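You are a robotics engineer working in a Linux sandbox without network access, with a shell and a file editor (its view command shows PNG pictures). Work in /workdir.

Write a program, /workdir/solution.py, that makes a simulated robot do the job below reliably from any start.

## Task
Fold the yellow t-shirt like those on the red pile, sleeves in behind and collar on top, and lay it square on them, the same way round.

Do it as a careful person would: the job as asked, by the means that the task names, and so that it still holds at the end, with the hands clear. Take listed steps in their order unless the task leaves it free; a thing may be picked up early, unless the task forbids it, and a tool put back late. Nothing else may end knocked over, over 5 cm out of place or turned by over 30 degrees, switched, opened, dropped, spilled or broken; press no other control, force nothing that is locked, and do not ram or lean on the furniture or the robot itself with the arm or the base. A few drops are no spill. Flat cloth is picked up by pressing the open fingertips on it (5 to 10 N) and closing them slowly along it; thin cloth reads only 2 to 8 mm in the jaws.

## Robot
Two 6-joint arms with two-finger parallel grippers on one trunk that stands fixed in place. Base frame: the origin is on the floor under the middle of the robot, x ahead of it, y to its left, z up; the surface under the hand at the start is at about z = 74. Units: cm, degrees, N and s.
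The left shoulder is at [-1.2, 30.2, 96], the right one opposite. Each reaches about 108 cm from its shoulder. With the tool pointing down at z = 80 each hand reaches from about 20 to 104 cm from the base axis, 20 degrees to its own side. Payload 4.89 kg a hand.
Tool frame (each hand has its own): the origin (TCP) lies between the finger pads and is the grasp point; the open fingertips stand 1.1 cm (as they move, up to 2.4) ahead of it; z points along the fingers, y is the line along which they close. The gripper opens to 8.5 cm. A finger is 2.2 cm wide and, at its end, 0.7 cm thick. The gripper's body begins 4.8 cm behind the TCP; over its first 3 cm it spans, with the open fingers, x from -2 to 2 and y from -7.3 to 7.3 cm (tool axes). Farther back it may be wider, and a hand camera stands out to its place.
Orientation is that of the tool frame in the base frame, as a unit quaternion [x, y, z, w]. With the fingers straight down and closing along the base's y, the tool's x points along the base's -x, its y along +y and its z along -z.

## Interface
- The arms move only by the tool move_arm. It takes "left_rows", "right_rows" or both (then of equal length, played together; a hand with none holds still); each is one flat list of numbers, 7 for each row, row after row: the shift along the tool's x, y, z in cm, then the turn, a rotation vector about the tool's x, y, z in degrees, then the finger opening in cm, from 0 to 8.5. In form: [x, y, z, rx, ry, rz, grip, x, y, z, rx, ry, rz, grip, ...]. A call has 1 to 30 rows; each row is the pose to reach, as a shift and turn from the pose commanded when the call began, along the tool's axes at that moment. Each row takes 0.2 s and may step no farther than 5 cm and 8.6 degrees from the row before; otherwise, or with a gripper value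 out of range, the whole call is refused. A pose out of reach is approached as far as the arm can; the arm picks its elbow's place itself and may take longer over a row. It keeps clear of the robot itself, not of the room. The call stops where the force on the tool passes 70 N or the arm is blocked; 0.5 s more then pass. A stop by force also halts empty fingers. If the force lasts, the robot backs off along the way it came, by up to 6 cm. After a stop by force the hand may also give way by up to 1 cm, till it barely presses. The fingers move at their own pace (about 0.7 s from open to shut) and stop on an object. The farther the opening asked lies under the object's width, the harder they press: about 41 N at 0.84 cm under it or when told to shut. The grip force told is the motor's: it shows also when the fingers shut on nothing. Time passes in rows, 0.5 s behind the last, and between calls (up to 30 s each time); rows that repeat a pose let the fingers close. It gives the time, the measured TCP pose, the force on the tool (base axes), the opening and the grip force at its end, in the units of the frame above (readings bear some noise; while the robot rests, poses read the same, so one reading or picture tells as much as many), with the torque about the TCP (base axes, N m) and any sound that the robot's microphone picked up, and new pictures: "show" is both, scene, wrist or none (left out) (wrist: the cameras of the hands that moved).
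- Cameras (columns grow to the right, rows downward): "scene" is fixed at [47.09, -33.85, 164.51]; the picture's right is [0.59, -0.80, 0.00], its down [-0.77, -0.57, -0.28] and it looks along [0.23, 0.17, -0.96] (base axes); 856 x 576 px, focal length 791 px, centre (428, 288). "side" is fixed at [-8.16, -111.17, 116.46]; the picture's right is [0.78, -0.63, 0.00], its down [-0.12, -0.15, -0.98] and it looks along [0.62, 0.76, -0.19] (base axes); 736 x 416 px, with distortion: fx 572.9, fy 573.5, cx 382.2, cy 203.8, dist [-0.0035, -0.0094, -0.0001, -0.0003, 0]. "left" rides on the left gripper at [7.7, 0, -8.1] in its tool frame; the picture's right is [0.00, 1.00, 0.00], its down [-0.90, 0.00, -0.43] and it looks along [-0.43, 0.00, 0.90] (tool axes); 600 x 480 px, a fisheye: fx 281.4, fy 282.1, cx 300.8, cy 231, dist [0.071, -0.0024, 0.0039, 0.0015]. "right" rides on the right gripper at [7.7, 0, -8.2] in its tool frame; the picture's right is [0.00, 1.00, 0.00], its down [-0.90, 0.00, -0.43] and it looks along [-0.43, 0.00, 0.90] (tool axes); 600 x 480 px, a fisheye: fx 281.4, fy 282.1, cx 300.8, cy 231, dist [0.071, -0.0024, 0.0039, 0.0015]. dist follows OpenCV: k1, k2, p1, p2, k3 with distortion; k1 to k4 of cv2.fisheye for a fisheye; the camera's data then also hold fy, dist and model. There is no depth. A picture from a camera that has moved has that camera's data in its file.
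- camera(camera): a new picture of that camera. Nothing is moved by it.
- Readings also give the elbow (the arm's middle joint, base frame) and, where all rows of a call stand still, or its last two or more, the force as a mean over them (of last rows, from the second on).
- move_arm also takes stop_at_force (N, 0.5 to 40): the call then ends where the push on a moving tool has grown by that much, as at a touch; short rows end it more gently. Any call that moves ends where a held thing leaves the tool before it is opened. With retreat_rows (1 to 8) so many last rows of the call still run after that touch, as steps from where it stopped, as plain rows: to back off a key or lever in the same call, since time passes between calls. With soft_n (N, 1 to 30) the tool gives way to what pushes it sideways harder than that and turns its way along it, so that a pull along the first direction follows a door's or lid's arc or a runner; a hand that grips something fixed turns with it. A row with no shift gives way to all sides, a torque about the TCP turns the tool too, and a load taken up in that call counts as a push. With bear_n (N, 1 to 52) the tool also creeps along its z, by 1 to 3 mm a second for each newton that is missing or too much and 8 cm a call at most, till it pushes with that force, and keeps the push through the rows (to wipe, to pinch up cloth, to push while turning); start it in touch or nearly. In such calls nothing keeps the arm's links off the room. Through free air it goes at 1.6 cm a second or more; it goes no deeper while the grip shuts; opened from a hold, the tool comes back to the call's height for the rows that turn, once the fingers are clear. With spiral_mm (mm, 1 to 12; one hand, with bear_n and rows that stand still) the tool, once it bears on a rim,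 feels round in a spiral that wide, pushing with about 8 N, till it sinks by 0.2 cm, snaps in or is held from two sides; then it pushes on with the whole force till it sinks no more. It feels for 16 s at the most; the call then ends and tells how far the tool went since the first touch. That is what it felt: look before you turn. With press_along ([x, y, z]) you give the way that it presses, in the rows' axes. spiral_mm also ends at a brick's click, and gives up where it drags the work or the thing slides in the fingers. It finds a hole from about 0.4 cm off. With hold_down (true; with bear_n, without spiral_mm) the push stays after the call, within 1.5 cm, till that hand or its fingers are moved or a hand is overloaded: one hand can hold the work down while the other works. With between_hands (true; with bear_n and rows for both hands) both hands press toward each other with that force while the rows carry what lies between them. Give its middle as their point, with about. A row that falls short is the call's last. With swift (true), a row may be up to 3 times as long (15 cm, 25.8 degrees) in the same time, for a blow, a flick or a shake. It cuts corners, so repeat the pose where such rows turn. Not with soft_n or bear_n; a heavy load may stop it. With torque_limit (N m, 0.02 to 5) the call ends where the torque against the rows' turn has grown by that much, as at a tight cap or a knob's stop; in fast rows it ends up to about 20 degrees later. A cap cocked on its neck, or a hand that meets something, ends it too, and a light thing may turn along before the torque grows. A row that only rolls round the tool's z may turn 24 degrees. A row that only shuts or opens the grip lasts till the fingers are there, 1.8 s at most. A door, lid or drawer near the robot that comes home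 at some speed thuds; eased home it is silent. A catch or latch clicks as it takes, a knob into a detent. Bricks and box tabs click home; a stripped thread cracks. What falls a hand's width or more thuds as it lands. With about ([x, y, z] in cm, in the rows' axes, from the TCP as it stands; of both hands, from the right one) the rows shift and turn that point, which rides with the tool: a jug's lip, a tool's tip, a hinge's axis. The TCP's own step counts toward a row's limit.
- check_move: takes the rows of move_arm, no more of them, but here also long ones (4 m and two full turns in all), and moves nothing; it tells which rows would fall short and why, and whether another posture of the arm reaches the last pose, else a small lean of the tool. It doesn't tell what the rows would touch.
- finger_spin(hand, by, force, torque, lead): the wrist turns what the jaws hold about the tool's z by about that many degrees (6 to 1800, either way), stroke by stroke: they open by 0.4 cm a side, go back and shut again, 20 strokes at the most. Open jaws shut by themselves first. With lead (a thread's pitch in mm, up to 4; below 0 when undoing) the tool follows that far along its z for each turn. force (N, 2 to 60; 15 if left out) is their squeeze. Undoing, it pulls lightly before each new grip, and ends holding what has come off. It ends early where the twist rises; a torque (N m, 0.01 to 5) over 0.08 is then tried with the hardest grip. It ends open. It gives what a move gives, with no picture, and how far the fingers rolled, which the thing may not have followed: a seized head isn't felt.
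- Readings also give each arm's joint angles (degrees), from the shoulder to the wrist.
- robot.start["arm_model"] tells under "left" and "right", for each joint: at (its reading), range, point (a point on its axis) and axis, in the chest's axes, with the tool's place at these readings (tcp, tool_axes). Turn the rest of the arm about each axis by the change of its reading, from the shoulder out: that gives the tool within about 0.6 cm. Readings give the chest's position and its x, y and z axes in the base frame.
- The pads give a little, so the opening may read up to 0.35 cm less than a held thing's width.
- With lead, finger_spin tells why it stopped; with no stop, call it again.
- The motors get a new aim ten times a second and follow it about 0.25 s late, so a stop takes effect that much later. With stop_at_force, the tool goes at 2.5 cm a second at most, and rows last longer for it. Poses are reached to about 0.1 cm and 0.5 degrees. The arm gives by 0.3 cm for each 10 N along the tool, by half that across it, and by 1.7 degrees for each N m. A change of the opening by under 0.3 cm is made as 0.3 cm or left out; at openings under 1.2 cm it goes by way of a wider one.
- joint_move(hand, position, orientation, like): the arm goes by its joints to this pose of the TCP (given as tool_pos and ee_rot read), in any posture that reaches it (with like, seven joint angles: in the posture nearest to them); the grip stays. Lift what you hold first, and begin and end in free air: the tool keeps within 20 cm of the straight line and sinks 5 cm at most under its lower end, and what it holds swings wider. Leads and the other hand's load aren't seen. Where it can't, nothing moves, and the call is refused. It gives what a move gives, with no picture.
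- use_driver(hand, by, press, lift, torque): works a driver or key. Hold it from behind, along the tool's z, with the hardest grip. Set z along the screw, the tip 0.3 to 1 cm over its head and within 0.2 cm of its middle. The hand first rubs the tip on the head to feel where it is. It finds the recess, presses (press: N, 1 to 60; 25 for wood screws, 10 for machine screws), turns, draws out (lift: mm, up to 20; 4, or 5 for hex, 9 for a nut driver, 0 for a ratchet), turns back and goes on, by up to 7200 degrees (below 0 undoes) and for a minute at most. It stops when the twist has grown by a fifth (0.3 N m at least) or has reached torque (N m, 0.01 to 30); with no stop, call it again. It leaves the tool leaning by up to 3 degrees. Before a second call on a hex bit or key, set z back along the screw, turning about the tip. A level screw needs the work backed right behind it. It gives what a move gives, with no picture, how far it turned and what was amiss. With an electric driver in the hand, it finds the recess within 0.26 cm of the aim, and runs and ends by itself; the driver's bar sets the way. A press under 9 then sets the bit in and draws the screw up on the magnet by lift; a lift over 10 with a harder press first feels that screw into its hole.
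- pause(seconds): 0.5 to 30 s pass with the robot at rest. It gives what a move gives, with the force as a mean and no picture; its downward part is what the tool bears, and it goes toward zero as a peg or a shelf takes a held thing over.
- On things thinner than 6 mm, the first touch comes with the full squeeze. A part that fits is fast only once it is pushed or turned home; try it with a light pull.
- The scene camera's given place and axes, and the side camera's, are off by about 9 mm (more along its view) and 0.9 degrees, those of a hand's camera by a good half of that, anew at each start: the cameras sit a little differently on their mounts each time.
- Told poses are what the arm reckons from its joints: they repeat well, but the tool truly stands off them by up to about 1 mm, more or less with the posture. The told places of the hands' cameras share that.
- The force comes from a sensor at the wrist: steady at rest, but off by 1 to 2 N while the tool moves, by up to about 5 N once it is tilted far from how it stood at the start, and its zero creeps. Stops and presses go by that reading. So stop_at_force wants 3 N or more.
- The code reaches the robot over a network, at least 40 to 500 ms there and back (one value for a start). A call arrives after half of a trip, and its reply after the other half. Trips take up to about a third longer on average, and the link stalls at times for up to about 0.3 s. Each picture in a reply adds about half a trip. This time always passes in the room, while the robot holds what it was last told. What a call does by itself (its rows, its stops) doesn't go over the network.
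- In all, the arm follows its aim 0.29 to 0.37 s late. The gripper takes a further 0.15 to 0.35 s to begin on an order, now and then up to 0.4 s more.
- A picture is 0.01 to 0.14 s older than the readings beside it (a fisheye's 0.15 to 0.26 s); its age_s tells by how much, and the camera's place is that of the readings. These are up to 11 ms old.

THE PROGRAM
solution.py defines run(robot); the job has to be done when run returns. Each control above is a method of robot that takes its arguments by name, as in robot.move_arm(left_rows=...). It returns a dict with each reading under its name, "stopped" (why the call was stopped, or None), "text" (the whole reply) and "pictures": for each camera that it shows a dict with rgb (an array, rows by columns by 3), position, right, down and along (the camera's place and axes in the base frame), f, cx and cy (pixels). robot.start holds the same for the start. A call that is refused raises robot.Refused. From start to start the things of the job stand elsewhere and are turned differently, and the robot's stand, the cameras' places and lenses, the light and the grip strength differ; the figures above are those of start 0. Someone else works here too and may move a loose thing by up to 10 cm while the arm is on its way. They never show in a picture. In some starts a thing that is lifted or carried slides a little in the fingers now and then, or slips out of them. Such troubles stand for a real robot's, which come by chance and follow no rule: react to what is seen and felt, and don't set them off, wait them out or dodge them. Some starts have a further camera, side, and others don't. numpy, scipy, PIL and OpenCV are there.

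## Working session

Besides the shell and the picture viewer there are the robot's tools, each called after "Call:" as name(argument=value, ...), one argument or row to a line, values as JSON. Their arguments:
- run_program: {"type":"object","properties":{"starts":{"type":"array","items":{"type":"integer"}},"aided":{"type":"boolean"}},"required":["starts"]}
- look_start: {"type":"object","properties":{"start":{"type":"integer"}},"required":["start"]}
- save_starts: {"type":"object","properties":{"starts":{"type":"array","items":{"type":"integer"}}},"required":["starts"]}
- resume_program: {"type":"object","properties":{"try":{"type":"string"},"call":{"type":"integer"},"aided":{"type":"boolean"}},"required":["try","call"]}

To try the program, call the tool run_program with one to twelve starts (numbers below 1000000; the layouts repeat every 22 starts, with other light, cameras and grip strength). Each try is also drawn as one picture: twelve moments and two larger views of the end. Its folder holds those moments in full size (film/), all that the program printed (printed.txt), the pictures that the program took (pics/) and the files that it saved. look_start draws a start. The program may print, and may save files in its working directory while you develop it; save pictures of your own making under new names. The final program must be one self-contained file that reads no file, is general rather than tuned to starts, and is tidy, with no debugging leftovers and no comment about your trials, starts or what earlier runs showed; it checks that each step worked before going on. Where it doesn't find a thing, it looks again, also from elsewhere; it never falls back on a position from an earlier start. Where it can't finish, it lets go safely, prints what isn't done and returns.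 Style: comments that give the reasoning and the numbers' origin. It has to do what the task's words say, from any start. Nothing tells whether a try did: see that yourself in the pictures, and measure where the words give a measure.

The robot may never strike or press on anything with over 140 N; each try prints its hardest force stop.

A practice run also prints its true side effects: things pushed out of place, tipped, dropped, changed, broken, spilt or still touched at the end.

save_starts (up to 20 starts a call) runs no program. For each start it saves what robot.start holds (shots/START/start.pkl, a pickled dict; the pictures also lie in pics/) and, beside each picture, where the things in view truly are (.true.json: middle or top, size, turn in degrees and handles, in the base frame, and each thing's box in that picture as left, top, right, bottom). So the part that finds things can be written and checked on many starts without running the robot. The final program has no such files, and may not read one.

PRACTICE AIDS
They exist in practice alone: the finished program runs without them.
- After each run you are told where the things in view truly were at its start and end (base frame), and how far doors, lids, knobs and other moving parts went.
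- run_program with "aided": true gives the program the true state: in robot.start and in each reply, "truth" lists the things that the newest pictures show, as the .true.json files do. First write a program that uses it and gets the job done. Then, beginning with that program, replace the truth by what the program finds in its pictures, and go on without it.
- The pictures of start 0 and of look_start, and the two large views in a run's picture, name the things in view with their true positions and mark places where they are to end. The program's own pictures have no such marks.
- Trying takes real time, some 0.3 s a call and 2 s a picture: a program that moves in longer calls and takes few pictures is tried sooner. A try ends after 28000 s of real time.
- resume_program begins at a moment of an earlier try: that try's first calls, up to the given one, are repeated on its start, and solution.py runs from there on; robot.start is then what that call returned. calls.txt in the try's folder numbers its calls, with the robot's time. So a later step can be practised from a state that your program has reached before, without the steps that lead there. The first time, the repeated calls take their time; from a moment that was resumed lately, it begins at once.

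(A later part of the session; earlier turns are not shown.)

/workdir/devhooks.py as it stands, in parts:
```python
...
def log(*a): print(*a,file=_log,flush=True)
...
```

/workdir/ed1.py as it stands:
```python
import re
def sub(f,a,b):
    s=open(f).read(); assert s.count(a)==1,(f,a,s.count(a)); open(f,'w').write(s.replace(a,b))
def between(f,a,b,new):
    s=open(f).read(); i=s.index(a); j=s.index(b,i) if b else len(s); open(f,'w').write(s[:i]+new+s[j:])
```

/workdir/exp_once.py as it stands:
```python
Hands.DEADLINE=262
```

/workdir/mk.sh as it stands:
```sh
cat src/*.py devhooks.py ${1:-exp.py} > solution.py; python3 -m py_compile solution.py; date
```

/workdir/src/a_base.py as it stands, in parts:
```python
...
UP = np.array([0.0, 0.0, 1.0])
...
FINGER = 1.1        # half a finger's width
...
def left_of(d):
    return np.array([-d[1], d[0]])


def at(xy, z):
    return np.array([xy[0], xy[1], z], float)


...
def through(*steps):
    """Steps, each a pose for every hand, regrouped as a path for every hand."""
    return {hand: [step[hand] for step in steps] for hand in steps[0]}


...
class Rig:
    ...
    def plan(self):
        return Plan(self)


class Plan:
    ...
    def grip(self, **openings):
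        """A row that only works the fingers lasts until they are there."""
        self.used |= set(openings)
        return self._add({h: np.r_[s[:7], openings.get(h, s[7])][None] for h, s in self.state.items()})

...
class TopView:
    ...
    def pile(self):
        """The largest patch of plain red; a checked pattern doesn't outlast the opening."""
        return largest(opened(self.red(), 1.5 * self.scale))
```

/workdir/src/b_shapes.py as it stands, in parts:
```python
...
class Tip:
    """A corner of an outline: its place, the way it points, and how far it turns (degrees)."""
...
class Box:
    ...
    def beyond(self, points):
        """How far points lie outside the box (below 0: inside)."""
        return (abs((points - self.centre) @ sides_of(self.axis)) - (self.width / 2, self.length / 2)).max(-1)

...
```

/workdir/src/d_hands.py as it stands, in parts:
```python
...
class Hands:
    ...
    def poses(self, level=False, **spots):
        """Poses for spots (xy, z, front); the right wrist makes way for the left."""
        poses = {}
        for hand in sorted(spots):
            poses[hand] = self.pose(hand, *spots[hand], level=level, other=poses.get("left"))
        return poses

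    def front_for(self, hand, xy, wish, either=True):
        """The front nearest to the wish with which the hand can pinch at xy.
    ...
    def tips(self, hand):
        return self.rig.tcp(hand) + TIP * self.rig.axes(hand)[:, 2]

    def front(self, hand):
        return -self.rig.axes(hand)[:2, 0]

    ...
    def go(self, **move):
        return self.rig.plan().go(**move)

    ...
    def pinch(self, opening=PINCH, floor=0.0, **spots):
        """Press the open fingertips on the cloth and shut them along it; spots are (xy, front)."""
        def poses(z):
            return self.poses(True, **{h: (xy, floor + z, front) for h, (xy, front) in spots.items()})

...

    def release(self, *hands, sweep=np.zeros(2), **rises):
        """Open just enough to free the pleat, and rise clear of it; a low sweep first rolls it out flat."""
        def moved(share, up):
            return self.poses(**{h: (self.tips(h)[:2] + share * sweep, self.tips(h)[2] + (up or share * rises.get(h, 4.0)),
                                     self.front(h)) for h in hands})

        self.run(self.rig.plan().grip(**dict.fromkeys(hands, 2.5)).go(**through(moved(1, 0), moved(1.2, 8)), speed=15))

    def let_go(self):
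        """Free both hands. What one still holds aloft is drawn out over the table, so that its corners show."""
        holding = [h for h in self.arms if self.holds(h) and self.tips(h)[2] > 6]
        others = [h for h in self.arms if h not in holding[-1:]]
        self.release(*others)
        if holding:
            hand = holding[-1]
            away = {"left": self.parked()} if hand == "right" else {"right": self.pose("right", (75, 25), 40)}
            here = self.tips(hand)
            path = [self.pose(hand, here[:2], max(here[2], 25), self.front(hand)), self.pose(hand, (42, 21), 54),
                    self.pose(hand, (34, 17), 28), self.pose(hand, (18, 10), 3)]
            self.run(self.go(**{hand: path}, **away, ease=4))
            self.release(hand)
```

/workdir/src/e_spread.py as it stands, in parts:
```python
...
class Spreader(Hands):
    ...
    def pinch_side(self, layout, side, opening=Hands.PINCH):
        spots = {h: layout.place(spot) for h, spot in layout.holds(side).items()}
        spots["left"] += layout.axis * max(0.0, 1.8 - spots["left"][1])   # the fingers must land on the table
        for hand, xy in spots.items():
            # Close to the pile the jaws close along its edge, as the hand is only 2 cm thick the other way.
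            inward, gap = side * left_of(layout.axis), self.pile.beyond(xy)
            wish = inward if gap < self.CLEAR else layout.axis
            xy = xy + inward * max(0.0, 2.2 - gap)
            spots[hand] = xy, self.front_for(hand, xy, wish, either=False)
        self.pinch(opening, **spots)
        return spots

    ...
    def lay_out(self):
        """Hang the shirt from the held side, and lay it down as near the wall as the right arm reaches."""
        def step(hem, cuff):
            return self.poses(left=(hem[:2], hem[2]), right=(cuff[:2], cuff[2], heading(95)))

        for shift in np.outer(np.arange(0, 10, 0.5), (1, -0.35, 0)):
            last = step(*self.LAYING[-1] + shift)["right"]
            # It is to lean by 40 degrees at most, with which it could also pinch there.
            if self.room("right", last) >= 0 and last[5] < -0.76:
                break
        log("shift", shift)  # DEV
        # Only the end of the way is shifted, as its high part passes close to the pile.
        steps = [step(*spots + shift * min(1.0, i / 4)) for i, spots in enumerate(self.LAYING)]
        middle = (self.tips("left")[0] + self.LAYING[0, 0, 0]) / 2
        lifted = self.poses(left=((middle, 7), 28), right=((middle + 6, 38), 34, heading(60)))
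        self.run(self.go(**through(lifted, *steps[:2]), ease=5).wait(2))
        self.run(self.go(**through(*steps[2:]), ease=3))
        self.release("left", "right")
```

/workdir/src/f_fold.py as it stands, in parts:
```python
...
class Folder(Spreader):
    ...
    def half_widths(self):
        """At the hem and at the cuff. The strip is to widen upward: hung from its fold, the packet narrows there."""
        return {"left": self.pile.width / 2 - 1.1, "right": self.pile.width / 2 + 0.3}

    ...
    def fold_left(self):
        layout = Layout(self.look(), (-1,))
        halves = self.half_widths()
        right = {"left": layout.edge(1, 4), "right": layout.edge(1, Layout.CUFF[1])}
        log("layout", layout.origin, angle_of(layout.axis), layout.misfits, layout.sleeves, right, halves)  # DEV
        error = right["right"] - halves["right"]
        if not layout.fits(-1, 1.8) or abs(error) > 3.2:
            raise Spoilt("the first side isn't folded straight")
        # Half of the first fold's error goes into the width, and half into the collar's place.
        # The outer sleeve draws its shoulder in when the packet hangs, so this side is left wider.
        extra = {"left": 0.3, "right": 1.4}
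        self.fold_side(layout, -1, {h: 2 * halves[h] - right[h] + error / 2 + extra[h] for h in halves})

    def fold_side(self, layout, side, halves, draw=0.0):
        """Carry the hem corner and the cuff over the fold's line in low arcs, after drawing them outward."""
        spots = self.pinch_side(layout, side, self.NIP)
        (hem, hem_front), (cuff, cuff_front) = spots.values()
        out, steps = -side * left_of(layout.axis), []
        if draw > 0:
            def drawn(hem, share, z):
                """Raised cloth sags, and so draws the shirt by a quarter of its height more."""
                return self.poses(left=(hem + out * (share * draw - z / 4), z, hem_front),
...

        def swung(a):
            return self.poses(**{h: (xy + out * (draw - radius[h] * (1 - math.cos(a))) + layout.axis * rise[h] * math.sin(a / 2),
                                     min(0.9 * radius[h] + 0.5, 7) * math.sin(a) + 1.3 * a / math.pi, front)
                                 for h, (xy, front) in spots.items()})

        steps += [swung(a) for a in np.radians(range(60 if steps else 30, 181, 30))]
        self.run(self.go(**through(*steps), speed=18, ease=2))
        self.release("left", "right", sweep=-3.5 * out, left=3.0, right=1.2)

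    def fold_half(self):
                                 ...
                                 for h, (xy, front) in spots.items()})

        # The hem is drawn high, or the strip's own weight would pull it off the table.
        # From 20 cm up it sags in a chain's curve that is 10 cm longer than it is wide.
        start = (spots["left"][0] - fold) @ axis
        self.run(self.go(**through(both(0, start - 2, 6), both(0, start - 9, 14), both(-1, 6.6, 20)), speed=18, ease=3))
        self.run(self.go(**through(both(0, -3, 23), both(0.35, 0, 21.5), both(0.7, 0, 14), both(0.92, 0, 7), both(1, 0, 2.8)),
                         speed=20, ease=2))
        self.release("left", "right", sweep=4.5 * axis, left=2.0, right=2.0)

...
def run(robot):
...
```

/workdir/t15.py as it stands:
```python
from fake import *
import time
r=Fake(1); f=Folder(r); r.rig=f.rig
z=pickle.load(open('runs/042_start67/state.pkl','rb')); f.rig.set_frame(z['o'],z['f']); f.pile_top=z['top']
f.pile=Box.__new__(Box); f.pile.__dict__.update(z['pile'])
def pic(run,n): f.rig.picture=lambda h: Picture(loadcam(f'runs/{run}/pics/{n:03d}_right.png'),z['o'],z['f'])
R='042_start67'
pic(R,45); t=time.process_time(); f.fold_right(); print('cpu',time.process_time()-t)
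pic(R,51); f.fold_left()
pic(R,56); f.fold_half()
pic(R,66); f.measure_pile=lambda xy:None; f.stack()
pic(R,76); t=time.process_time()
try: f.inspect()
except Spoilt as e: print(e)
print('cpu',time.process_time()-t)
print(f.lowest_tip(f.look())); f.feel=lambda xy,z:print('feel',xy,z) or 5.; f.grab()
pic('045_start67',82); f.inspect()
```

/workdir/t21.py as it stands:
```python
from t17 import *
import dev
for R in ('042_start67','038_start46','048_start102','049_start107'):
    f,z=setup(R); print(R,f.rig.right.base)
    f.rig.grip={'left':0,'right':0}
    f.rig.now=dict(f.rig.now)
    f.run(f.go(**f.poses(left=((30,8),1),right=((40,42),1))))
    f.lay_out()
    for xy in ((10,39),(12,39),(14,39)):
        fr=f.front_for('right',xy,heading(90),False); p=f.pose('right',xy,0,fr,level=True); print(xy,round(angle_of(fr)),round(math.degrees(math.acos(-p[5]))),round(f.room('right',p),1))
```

View /workdir/v/a.png

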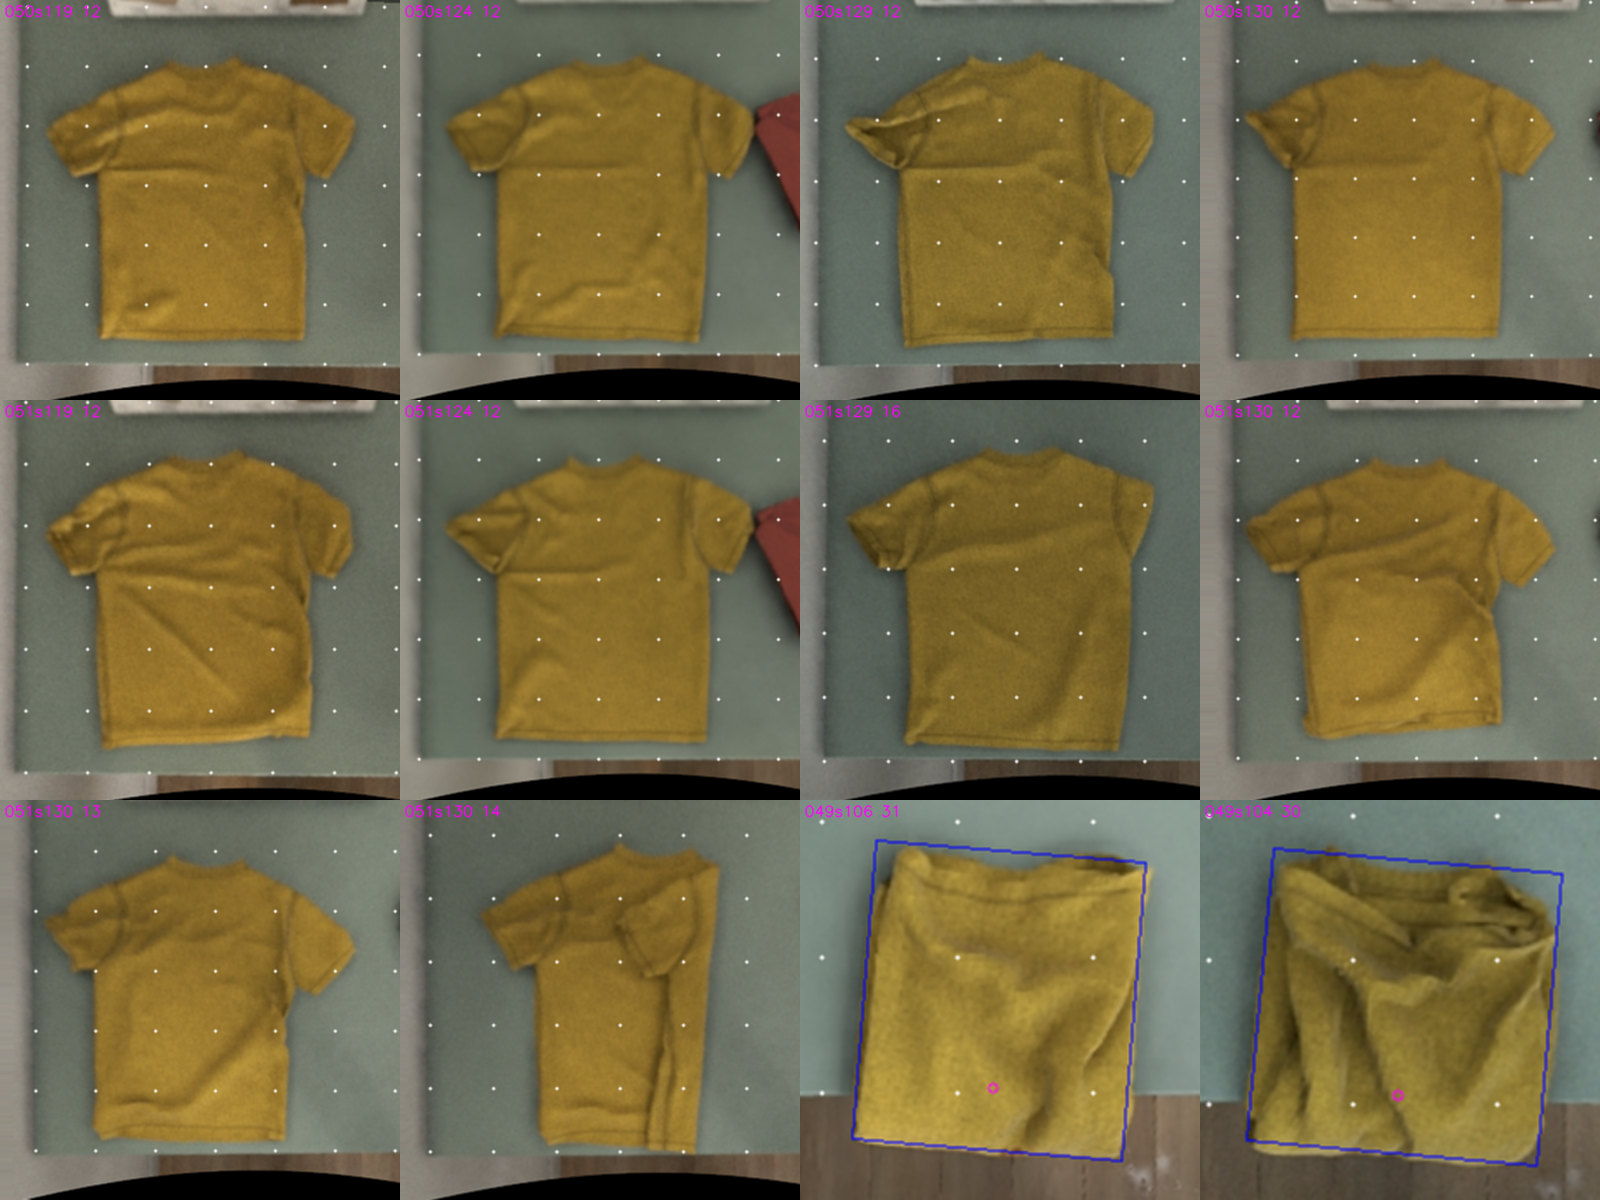

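```bash
cd /workdir && cat > e.py <<'E'
from ed1 import sub, between
D='src/d_hands.py'; E='src/e_spread.py'; F='src/f_fold.py'
between(E,'''        for hand, xy in spots.items():
            # Close to the pile''','''        self.pinch(opening, **spots)''','''        inward = side * left_of(layout.axis)
        for hand, xy in spots.items():
            # Close to the pile the right jaws close along its edge: the other way they are only a finger wide.
            gap = self.pile.beyond(xy)
            wish, clear = (inward, 2 * FINGER) if hand == "right" and gap < self.CLEAR else (layout.axis, self.CLEAR)
            xy = xy + inward * max(0.0, clear - gap)
            spots[hand] = xy, self.front_for(hand, xy, wish, either=False)
''')
sub(E,'''        # Only the end of the way is shifted, as its high part passes close to the pile.
        steps = [step(*spots + shift * min(1.0, i / 4)) for i, spots in enumerate(self.LAYING)]
''','''        steps = [step(*spots) for spots in self.LAYING + shift]
''')
between(D,'''    def release(self''','''    def let_go''','''    def release(self, *hands, **sweeps):
        """Open just enough to free the pleat, and rise clear of it; a low sweep (x, y, z) first rolls it out flat."""
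        def moved(share, up):
            goals = {h: self.tips(h) + share * sweeps.get(h, 3 * UP) + up * UP for h in hands}
            return self.poses(**{h: (goal[:2], goal[2], self.front(h)) for h, goal in goals.items()})

        self.run(self.rig.plan().grip(**dict.fromkeys(hands, 2.5)).go(**through(moved(1, 0), moved(1.2, 5)), speed=15))

''')
sub(F,'''self.release("left", "right", sweep=-3.5 * out, left=3.0, right=1.2)''','''# The hem's narrow flap needs a push to stay over; at the cuff, one would drag the sleeve and the shoulder in.
        self.release("left", "right", left=at(-3.5 * out, 3.0))''')
sub(F,'''self.release("left", "right", sweep=4.5 * axis, left=2.0, right=2.0)''','''self.release("left", "right", **dict.fromkeys(spots, at(4.5 * axis, 2.0)))''')
sub(F,'''        """At the hem and at the cuff. The strip is to widen upward: hung from its fold, the packet narrows there."""
        return {"left": self.pile.width / 2 - 1.1, "right": self.pile.width / 2 + 0.3}''',
'''        """At the hem and at the cuff. The strip is to widen upward, since a packet that hangs from its fold
        narrows at the shoulders, and its wings flop over if the fold is wider than 21 cm."""
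        return {"left": self.pile.width / 2 - 1.7, "right": self.pile.width / 2 - 0.4}''')
between(F,'''        extra = {"left": 0.3''','''    def fold_side''','''        extra = {"left": 0.0, "right": error / 2 + 0.6}
        self.fold_side(layout, -1, {h: 2 * halves[h] - right[h] + extra[h] for h in halves})

''')
E
python3 e.py; python3 t15.py 2>&1 | tail -3; python3 t21.py | tail -8; grep -h '^tips' runs/05[01]*/log.txt | sed -E 's/array//g; s/ +/ /g' | cut -c1-200 | head -30; sh mk.sh exp_once.py
```

```text
   100.6 [ 36.  -34.   26.    0.   -0.   -1.   -2.7] [78.29 20.59 29.8  -0.   -0.   -1.   10.02]
final [-1.65 -0.18  1.44 -0.02] -1.8104524496281869 1.444783382890808 -2.8520879641236405 2.5
final [-1.65 -0.18  1.44 -0.02] -1.8 1.4 {'its size': 1.8, 'its edges': 1.7, 'its place': 2.0, 'a part that sticks out': 0.7, 'its corners': 2.3, 'creases': 0.9, 'a hidden front': 5.7, 'its collar': 2.5}
   2.9 [30.    8.    1.23 -0.    0.21 -0.98 -9.02] [ 40.    42.     1.     0.     0.    -1.   -26.97]
shift [ 5.   -1.75  0.  ]
   8.4 [55.   12.25 47.95  0.2   0.84 -0.5  20.8 ] [65.   46.25 54.39 -0.12  0.34 -0.93 -4.67]
   13.5 [ 17.5    4.25   2.62  -0.06   0.08  -0.99 -16.32] [ 10.2   39.25   3.19  -0.48   0.4   -0.78 -45.37]
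   15.2 [ 17.5    4.25  11.39  -0.1    0.12  -0.99 -16.62] [ 10.2   39.25  12.48  -0.48   0.4   -0.78 -58.08]
(10, 39) 140 39 0.2
(12, 39) 120 36 0.0
(14, 39) 110 36 0.5
tips [(([41.2, 20.7, 3.1]), 99), (([14.6, 29.2, 0.6]), 91), (([27.3, 12. , 0.5]), 78), (([29.4, 36.1, 0.5]), 74), (([32.8, 13.9, 2. ]), 62)]
tips [(([20.6, 56. , 0.2]), 105), (([ 9.7, 30.2, -0.3]), 93), (([14.4, 7.6, 1. ]), 88), (([36. , 41.5, 0.7]), 82), (([11.9, 9.8, 1.4]), 65)]
tips [(([48.7, 24.4, 2.8]), 99), (([20.8, 20.7, 0.5]), 88), (([39.9, 10.4, 0.9]), 81), (([31.6, 33.1, 0.4]), 66), (([44. , 14.4, 1.4]), 64)]
tips [(([64.3, 48. , 4.2]), 86), (([57.1, 45. , 3.5]), 56)]
tips [(([38.7, 22.7, 2.5]), 100), (([11.3, 28.7, 0.9]), 90), (([25.5, 12.5, 0.4]), 80), (([25.4, 36.9, 0.2]), 73), (([30.9, 14.9, 0.4]), 63)]
tips [(([43.3, 30.6, 3. ]), 98), (([17. , 20.7, 1.2]), 89), (([37.6, 15. , 1.3]), 81), (([40.7, 19.6, 1.8]), 64), (([24.5, 35.2, 1.1]), 62)]
tips [(([41.2, 20.9, 3.2]), 100), (([14.7, 29.1, 0.7]), 91), (([27.3, 11.9, 0.7]), 78), (([29.5, 35.9, 0.6]), 73), (([33. , 13.9, 2.1]), 60)]
tips [(([48.7, 24.5, 3. ]), 97), (([21. , 20.6, 1. ]), 88), (([39.8, 10.4, 1.2]), 82), (([31.5, 33. , 0.8]), 65), (([43.9, 14.3, 1.8]), 63)]
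tips [(([38.6, 23. , 2.7]), 100), (([11.3, 29.1, 1.1]), 89), (([25.2, 12.9, 0.6]), 80), (([25.5, 37.3, 0.4]), 76), (([30.4, 15. , 0.7]), 62)]
tips [(([43.1, 30.7, 3.1]), 96), (([17. , 20.7, 1.1]), 86), (([37.5, 15. , 1.1]), 81), (([40.8, 19.8, 1.8]), 64), (([24.6, 35.2, 1.1]), 63)]
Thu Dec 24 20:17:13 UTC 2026
```

```bash
cd /workdir && cat > e.py <<'E'
from ed1 import sub, between
E='src/e_spread.py'
between(E,'''        # A corner turns by about 90''','''        return Tip(places''','''        # A corner turns by about 90 degrees; a centimetre of height counts as much as 20 of them.
        # The two views give heights to about 0.7 cm.
        raised = np.maximum(0.0, places[:, 2] - np.percentile(places[:, 2], 25) - 0.7)
        best = np.argmax(np.minimum([t.turn for t in tips], 95) - 20 * raised)
''')
E
python3 e.py; python3 - <<'E'
import re,glob,numpy as np
for f in sorted(glob.glob('/workdir/runs/0[345]*/log.txt')):
    l=next((x for x in open(f) if x.startswith('tips')),None)
    if not l or 'array' not in l: continue
    T=[([float(x) for x in a.split(',')],float(t)) for a,t in re.findall(r'array\(\[([^\]]*)\]\), (\d+)',l)]
    if not T or len(T[0][0])<3: continue
    z=np.array([t[0][2] for t in T]); s=np.minimum([t[1] for t in T],95)-20*np.maximum(0,z-np.percentile(z,25)-0.7)
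    print(f.split('/')[-2],s.round(),end=' | ')
E
sh mk.sh exp_once.py
```

```text
030_start32 [73. 73. 49. 55.] | 038_start44 [63. 89. 78. 72. 54.] | 038_start45 [69. 89. 80. 68. 59.] | 038_start46 [75. 90. 82. 69. 66.] | 038_start48 [77. 90. 84. 20. 68.] | 042_start49 [73. 89. 79. 76. 64.] | 042_start50 [55. 91. 77. 67. 48.] | 042_start67 [65. 90. 81. 71. 57.] | 042_start70 [67. 88. 83. 61. 60.] | 047_start67 [81. 36. 37. 50.] | 048_start100 [95. 44. 80. 36.] | 048_start101 [73. 89. 80. 71. 63.] | 048_start103 [71. 90. 79. 75. 63.] | 049_start104 [91. 90. 86. 46. 44.] | 049_start105 [61. 89. 80. 71. 52.] | 049_start106 [65. 70. 65. 62. 56.] | 049_start107 [69. 92. 79. 74. 63.] | 050_start119 [57. 91. 78. 74. 46.] | 050_start124 [63. 88. 81. 66. 60.] | 050_start129 [67. 90. 80. 73. 63.] | 050_start130 [73. 89. 81. 64. 62.] | 051_start119 [59. 91. 78. 73. 46.] | 051_start124 [69. 88. 82. 65. 61.] | 051_start129 [67. 89. 80. 76. 62.] | 051_start130 [69. 86. 81. 64. 63.] | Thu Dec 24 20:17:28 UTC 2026
```

Call:
run_program(
  starts=[124,129,130,116],
  aided=true,
)

```text
start 124: the program ran to its end; ended at 318 s after 75 calls; force stops 0; side effects: none; picture: runs/052_start124/film.png
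truly, at the start (base frame, cm): yellow t-shirt middle [79.8, -39.4, 76.6], its own corners (two of the hem, then the upper outer ends) [[74.2, -37.4, 74.6], [79.3, -35.7, 74.2], [78.3, -42.5, 74.1], [89.5, -28.5, 74.7]], the middle of its top edge [85.3, -39.3, 74.2], 20% lying open; folded red t-shirt middle [64.1, -69.4, 77.1], turned -115.0 degrees; folded red t-shirt middle [65.1, -70.3, 75.0], turned -117.0 degrees
truly, at the end (base frame, cm): yellow t-shirt middle [86.1, -40.9, 74.6], its own corners (two of the hem, then the upper outer ends) [[64.2, -31.6, 74.2], [80.7, -12.1, 74.2], [112.3, -30.2, 75.0], [78.4, -67.5, 78.3]], the middle of its top edge [100.9, -54.9, 74.2], 88% lying open; table caddy leaflet middle [111.7, -73.4, 87.3], turned -135.0 degrees
trying again: the sides aren't folded to the pile's width
Not done: the yellow shirt doesn't lie neatly folded on the pile, as too much time has gone

start 129: the program ran to its end; ended at 195 s after 51 calls; force stops 0; side effects: none; picture: runs/052_start129/film.png
truly, at the start (base frame, cm): yellow t-shirt middle [89.0, -34.2, 76.6], its own corners (two of the hem, then the upper outer ends) [[84.4, -30.4, 74.6], [89.8, -30.6, 74.2], [86.5, -36.6, 74.1], [101.8, -27.3, 74.7]], the middle of its top edge [94.2, -36.0, 74.2], 20% lying open; folded red t-shirt middle [57.7, -75.5, 77.1], turned -122.0 degrees; folded red t-shirt middle [58.8, -76.4, 75.0], turned -125.0 degrees
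truly, at the end (base frame, cm): yellow t-shirt middle [56.1, -74.7, 80.1], its own corners (two of the hem, then the upper outer ends) [[69.9, -79.0, 78.9], [64.8, -80.3, 78.4], [58.1, -72.1, 81.4], [53.3, -75.7, 80.5]], the middle of its top edge [65.9, -79.4, 79.4], 23% lying open; folded red t-shirt middle [57.7, -75.5, 77.1], turned -122.0 degrees; folded red t-shirt middle [58.7, -76.3, 75.0], turned -125.0 degrees; checked napkin middle [79.7, -99.1, 75.5], its own corners [[80.5, -94.4, 74.1], [89.0, -95.2, 74.1], [89.6, -106.0, 74.1], [66.2, -98.8, 74.1]], 33% lying open
final [-0.9 -0.4 -0.1  0.3] -1.4 0.2 {'its size': 1.4, 'its edges': 0.9, 'its place': 1.3, 'a part that sticks out': 1.3, 'its corners': 3.1, 'creases': 0.0, 'a hidden front': 3.5, 'its collar': 0.0}
The yellow shirt lies folded on the pile.

start 130: the program ran to its end; ended at 325 s after 79 calls; force stops 0; side effects: none; picture: runs/052_start130/film.png
truly, at the start (base frame, cm): yellow t-shirt middle [82.3, -35.9, 76.6], its own corners (two of the hem, then the upper outer ends) [[76.3, -35.1, 74.6], [81.0, -32.4, 74.2], [81.4, -39.3, 74.1], [89.4, -23.2, 74.7]], the middle of its top edge [87.6, -34.6, 74.2], 21% lying open; folded red t-shirt middle [57.8, -72.6, 77.1], turned -103.0 degrees; folded red t-shirt middle [58.6, -73.5, 75.0], turned -106.0 degrees
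truly, at the end (base frame, cm): yellow t-shirt middle [86.3, -34.9, 74.6], its own corners (two of the hem, then the upper outer ends) [[81.5, -5.4, 74.7], [65.1, -25.1, 74.2], [75.8, -60.8, 74.6], [111.9, -27.7, 76.9]], the middle of its top edge [97.6, -45.7, 74.8], 82% lying open; table caddy leaflet middle [108.1, -69.9, 87.3], turned -135.0 degrees
trying again: the sides aren't folded to the pile's width
Not done: the yellow shirt doesn't lie neatly folded on the pile, as too much time has gone

start 116: the program ran to its end; ended at 230 s after 52 calls; force stops 0; side effects: none; picture: runs/052_start116/film.png
truly, at the start (base frame, cm): yellow t-shirt middle [68.6, -36.1, 76.6], its own corners (two of the hem, then the upper outer ends) [[62.9, -34.4, 74.6], [67.9, -32.4, 74.2], [67.2, -39.3, 74.1], [77.7, -24.7, 74.8]], the middle of its top edge [74.1, -35.7, 74.2], 20% lying open; folded red t-shirt middle [55.0, -69.9, 77.1], turned -141.0 degrees; folded red t-shirt middle [54.6, -71.5, 75.0], turned -143.0 degrees
truly, at the end (base frame, cm): yellow t-shirt middle [56.0, -70.6, 80.2], its own corners (two of the hem, then the upper outer ends) [[63.0, -74.2, 78.3], [59.3, -77.8, 78.5], [57.8, -67.5, 80.4], [70.8, -72.9, 75.7]], the middle of its top edge [63.3, -76.9, 78.8], 24% lying open; folded red t-shirt middle [54.9, -69.9, 77.1], turned -141.0 degrees; folded red t-shirt middle [54.6, -71.5, 75.0], turned -143.0 degrees; checked napkin middle [72.6, -99.1, 75.5], its own corners [[73.4, -94.4, 74.1], [81.9, -95.2, 74.1], [82.6, -106.0, 74.1], [59.1, -98.8, 74.1]], 33% lying open
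final [-1.  -2.7 -2.2  2.9] -2.6 2.4 {'its size': 2.6, 'its edges': 2.9, 'its place': 2.2, 'a part that sticks out': 1.4, 'its corners': 4.6, 'creases': 13.4, 'a hidden front': 23.9, 'its collar': 3.2}
Not done: the yellow shirt doesn't lie neatly folded on the pile, as the shirt is on the pile, but not neat, for its size and its edges and its corners and creases and a hidden front and its collar
```

```bash
cd /workdir; ls; ls src; wc -l src/*; ls -d */05* 2>/dev/null | head -30; cat mk.sh
```

```text
__pycache__
dev.py
devhooks.py
e.py
ed1.py
exp.py
exp_full.py
exp_once.py
exp_survey.py
fake.py
flap.py
fv.py
hv.py
idn.py
kin.py
lg.sh
lib.py
mk.sh
mont.py
old
ov.py
pics
prof.py
prof2.py
prof3.py
pv.py
rows.npy
runs
rv.py
shots
solution.py
src
start0
t1.py
t10.py
t11.py
t12.py
t13.py
t14.py
t15.py
t16.py
t17.py
t18.py
t19.py
t2.py
t20.py
t21.py
t3.py
t4.py
t5.py
t6.py
t7.py
t8.py
t9.py
tv.py
v
xlib.py
z2.py
zv.py
a_base.py
b_shapes.py
d_hands.py
e_spread.py
f_fold.py
  414 src/a_base.py
  245 src/b_shapes.py
  263 src/d_hands.py
  229 src/e_spread.py
  220 src/f_fold.py
 1371 total
runs/050_start119
runs/050_start124
runs/050_start129
runs/050_start130
runs/051_start119
runs/051_start124
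runs/051_start129
runs/051_start130
runs/052_start116
runs/052_start124
runs/052_start129
runs/052_start130
cat src/*.py devhooks.py ${1:-exp.py} > solution.py; python3 -m py_compile solution.py; date
```

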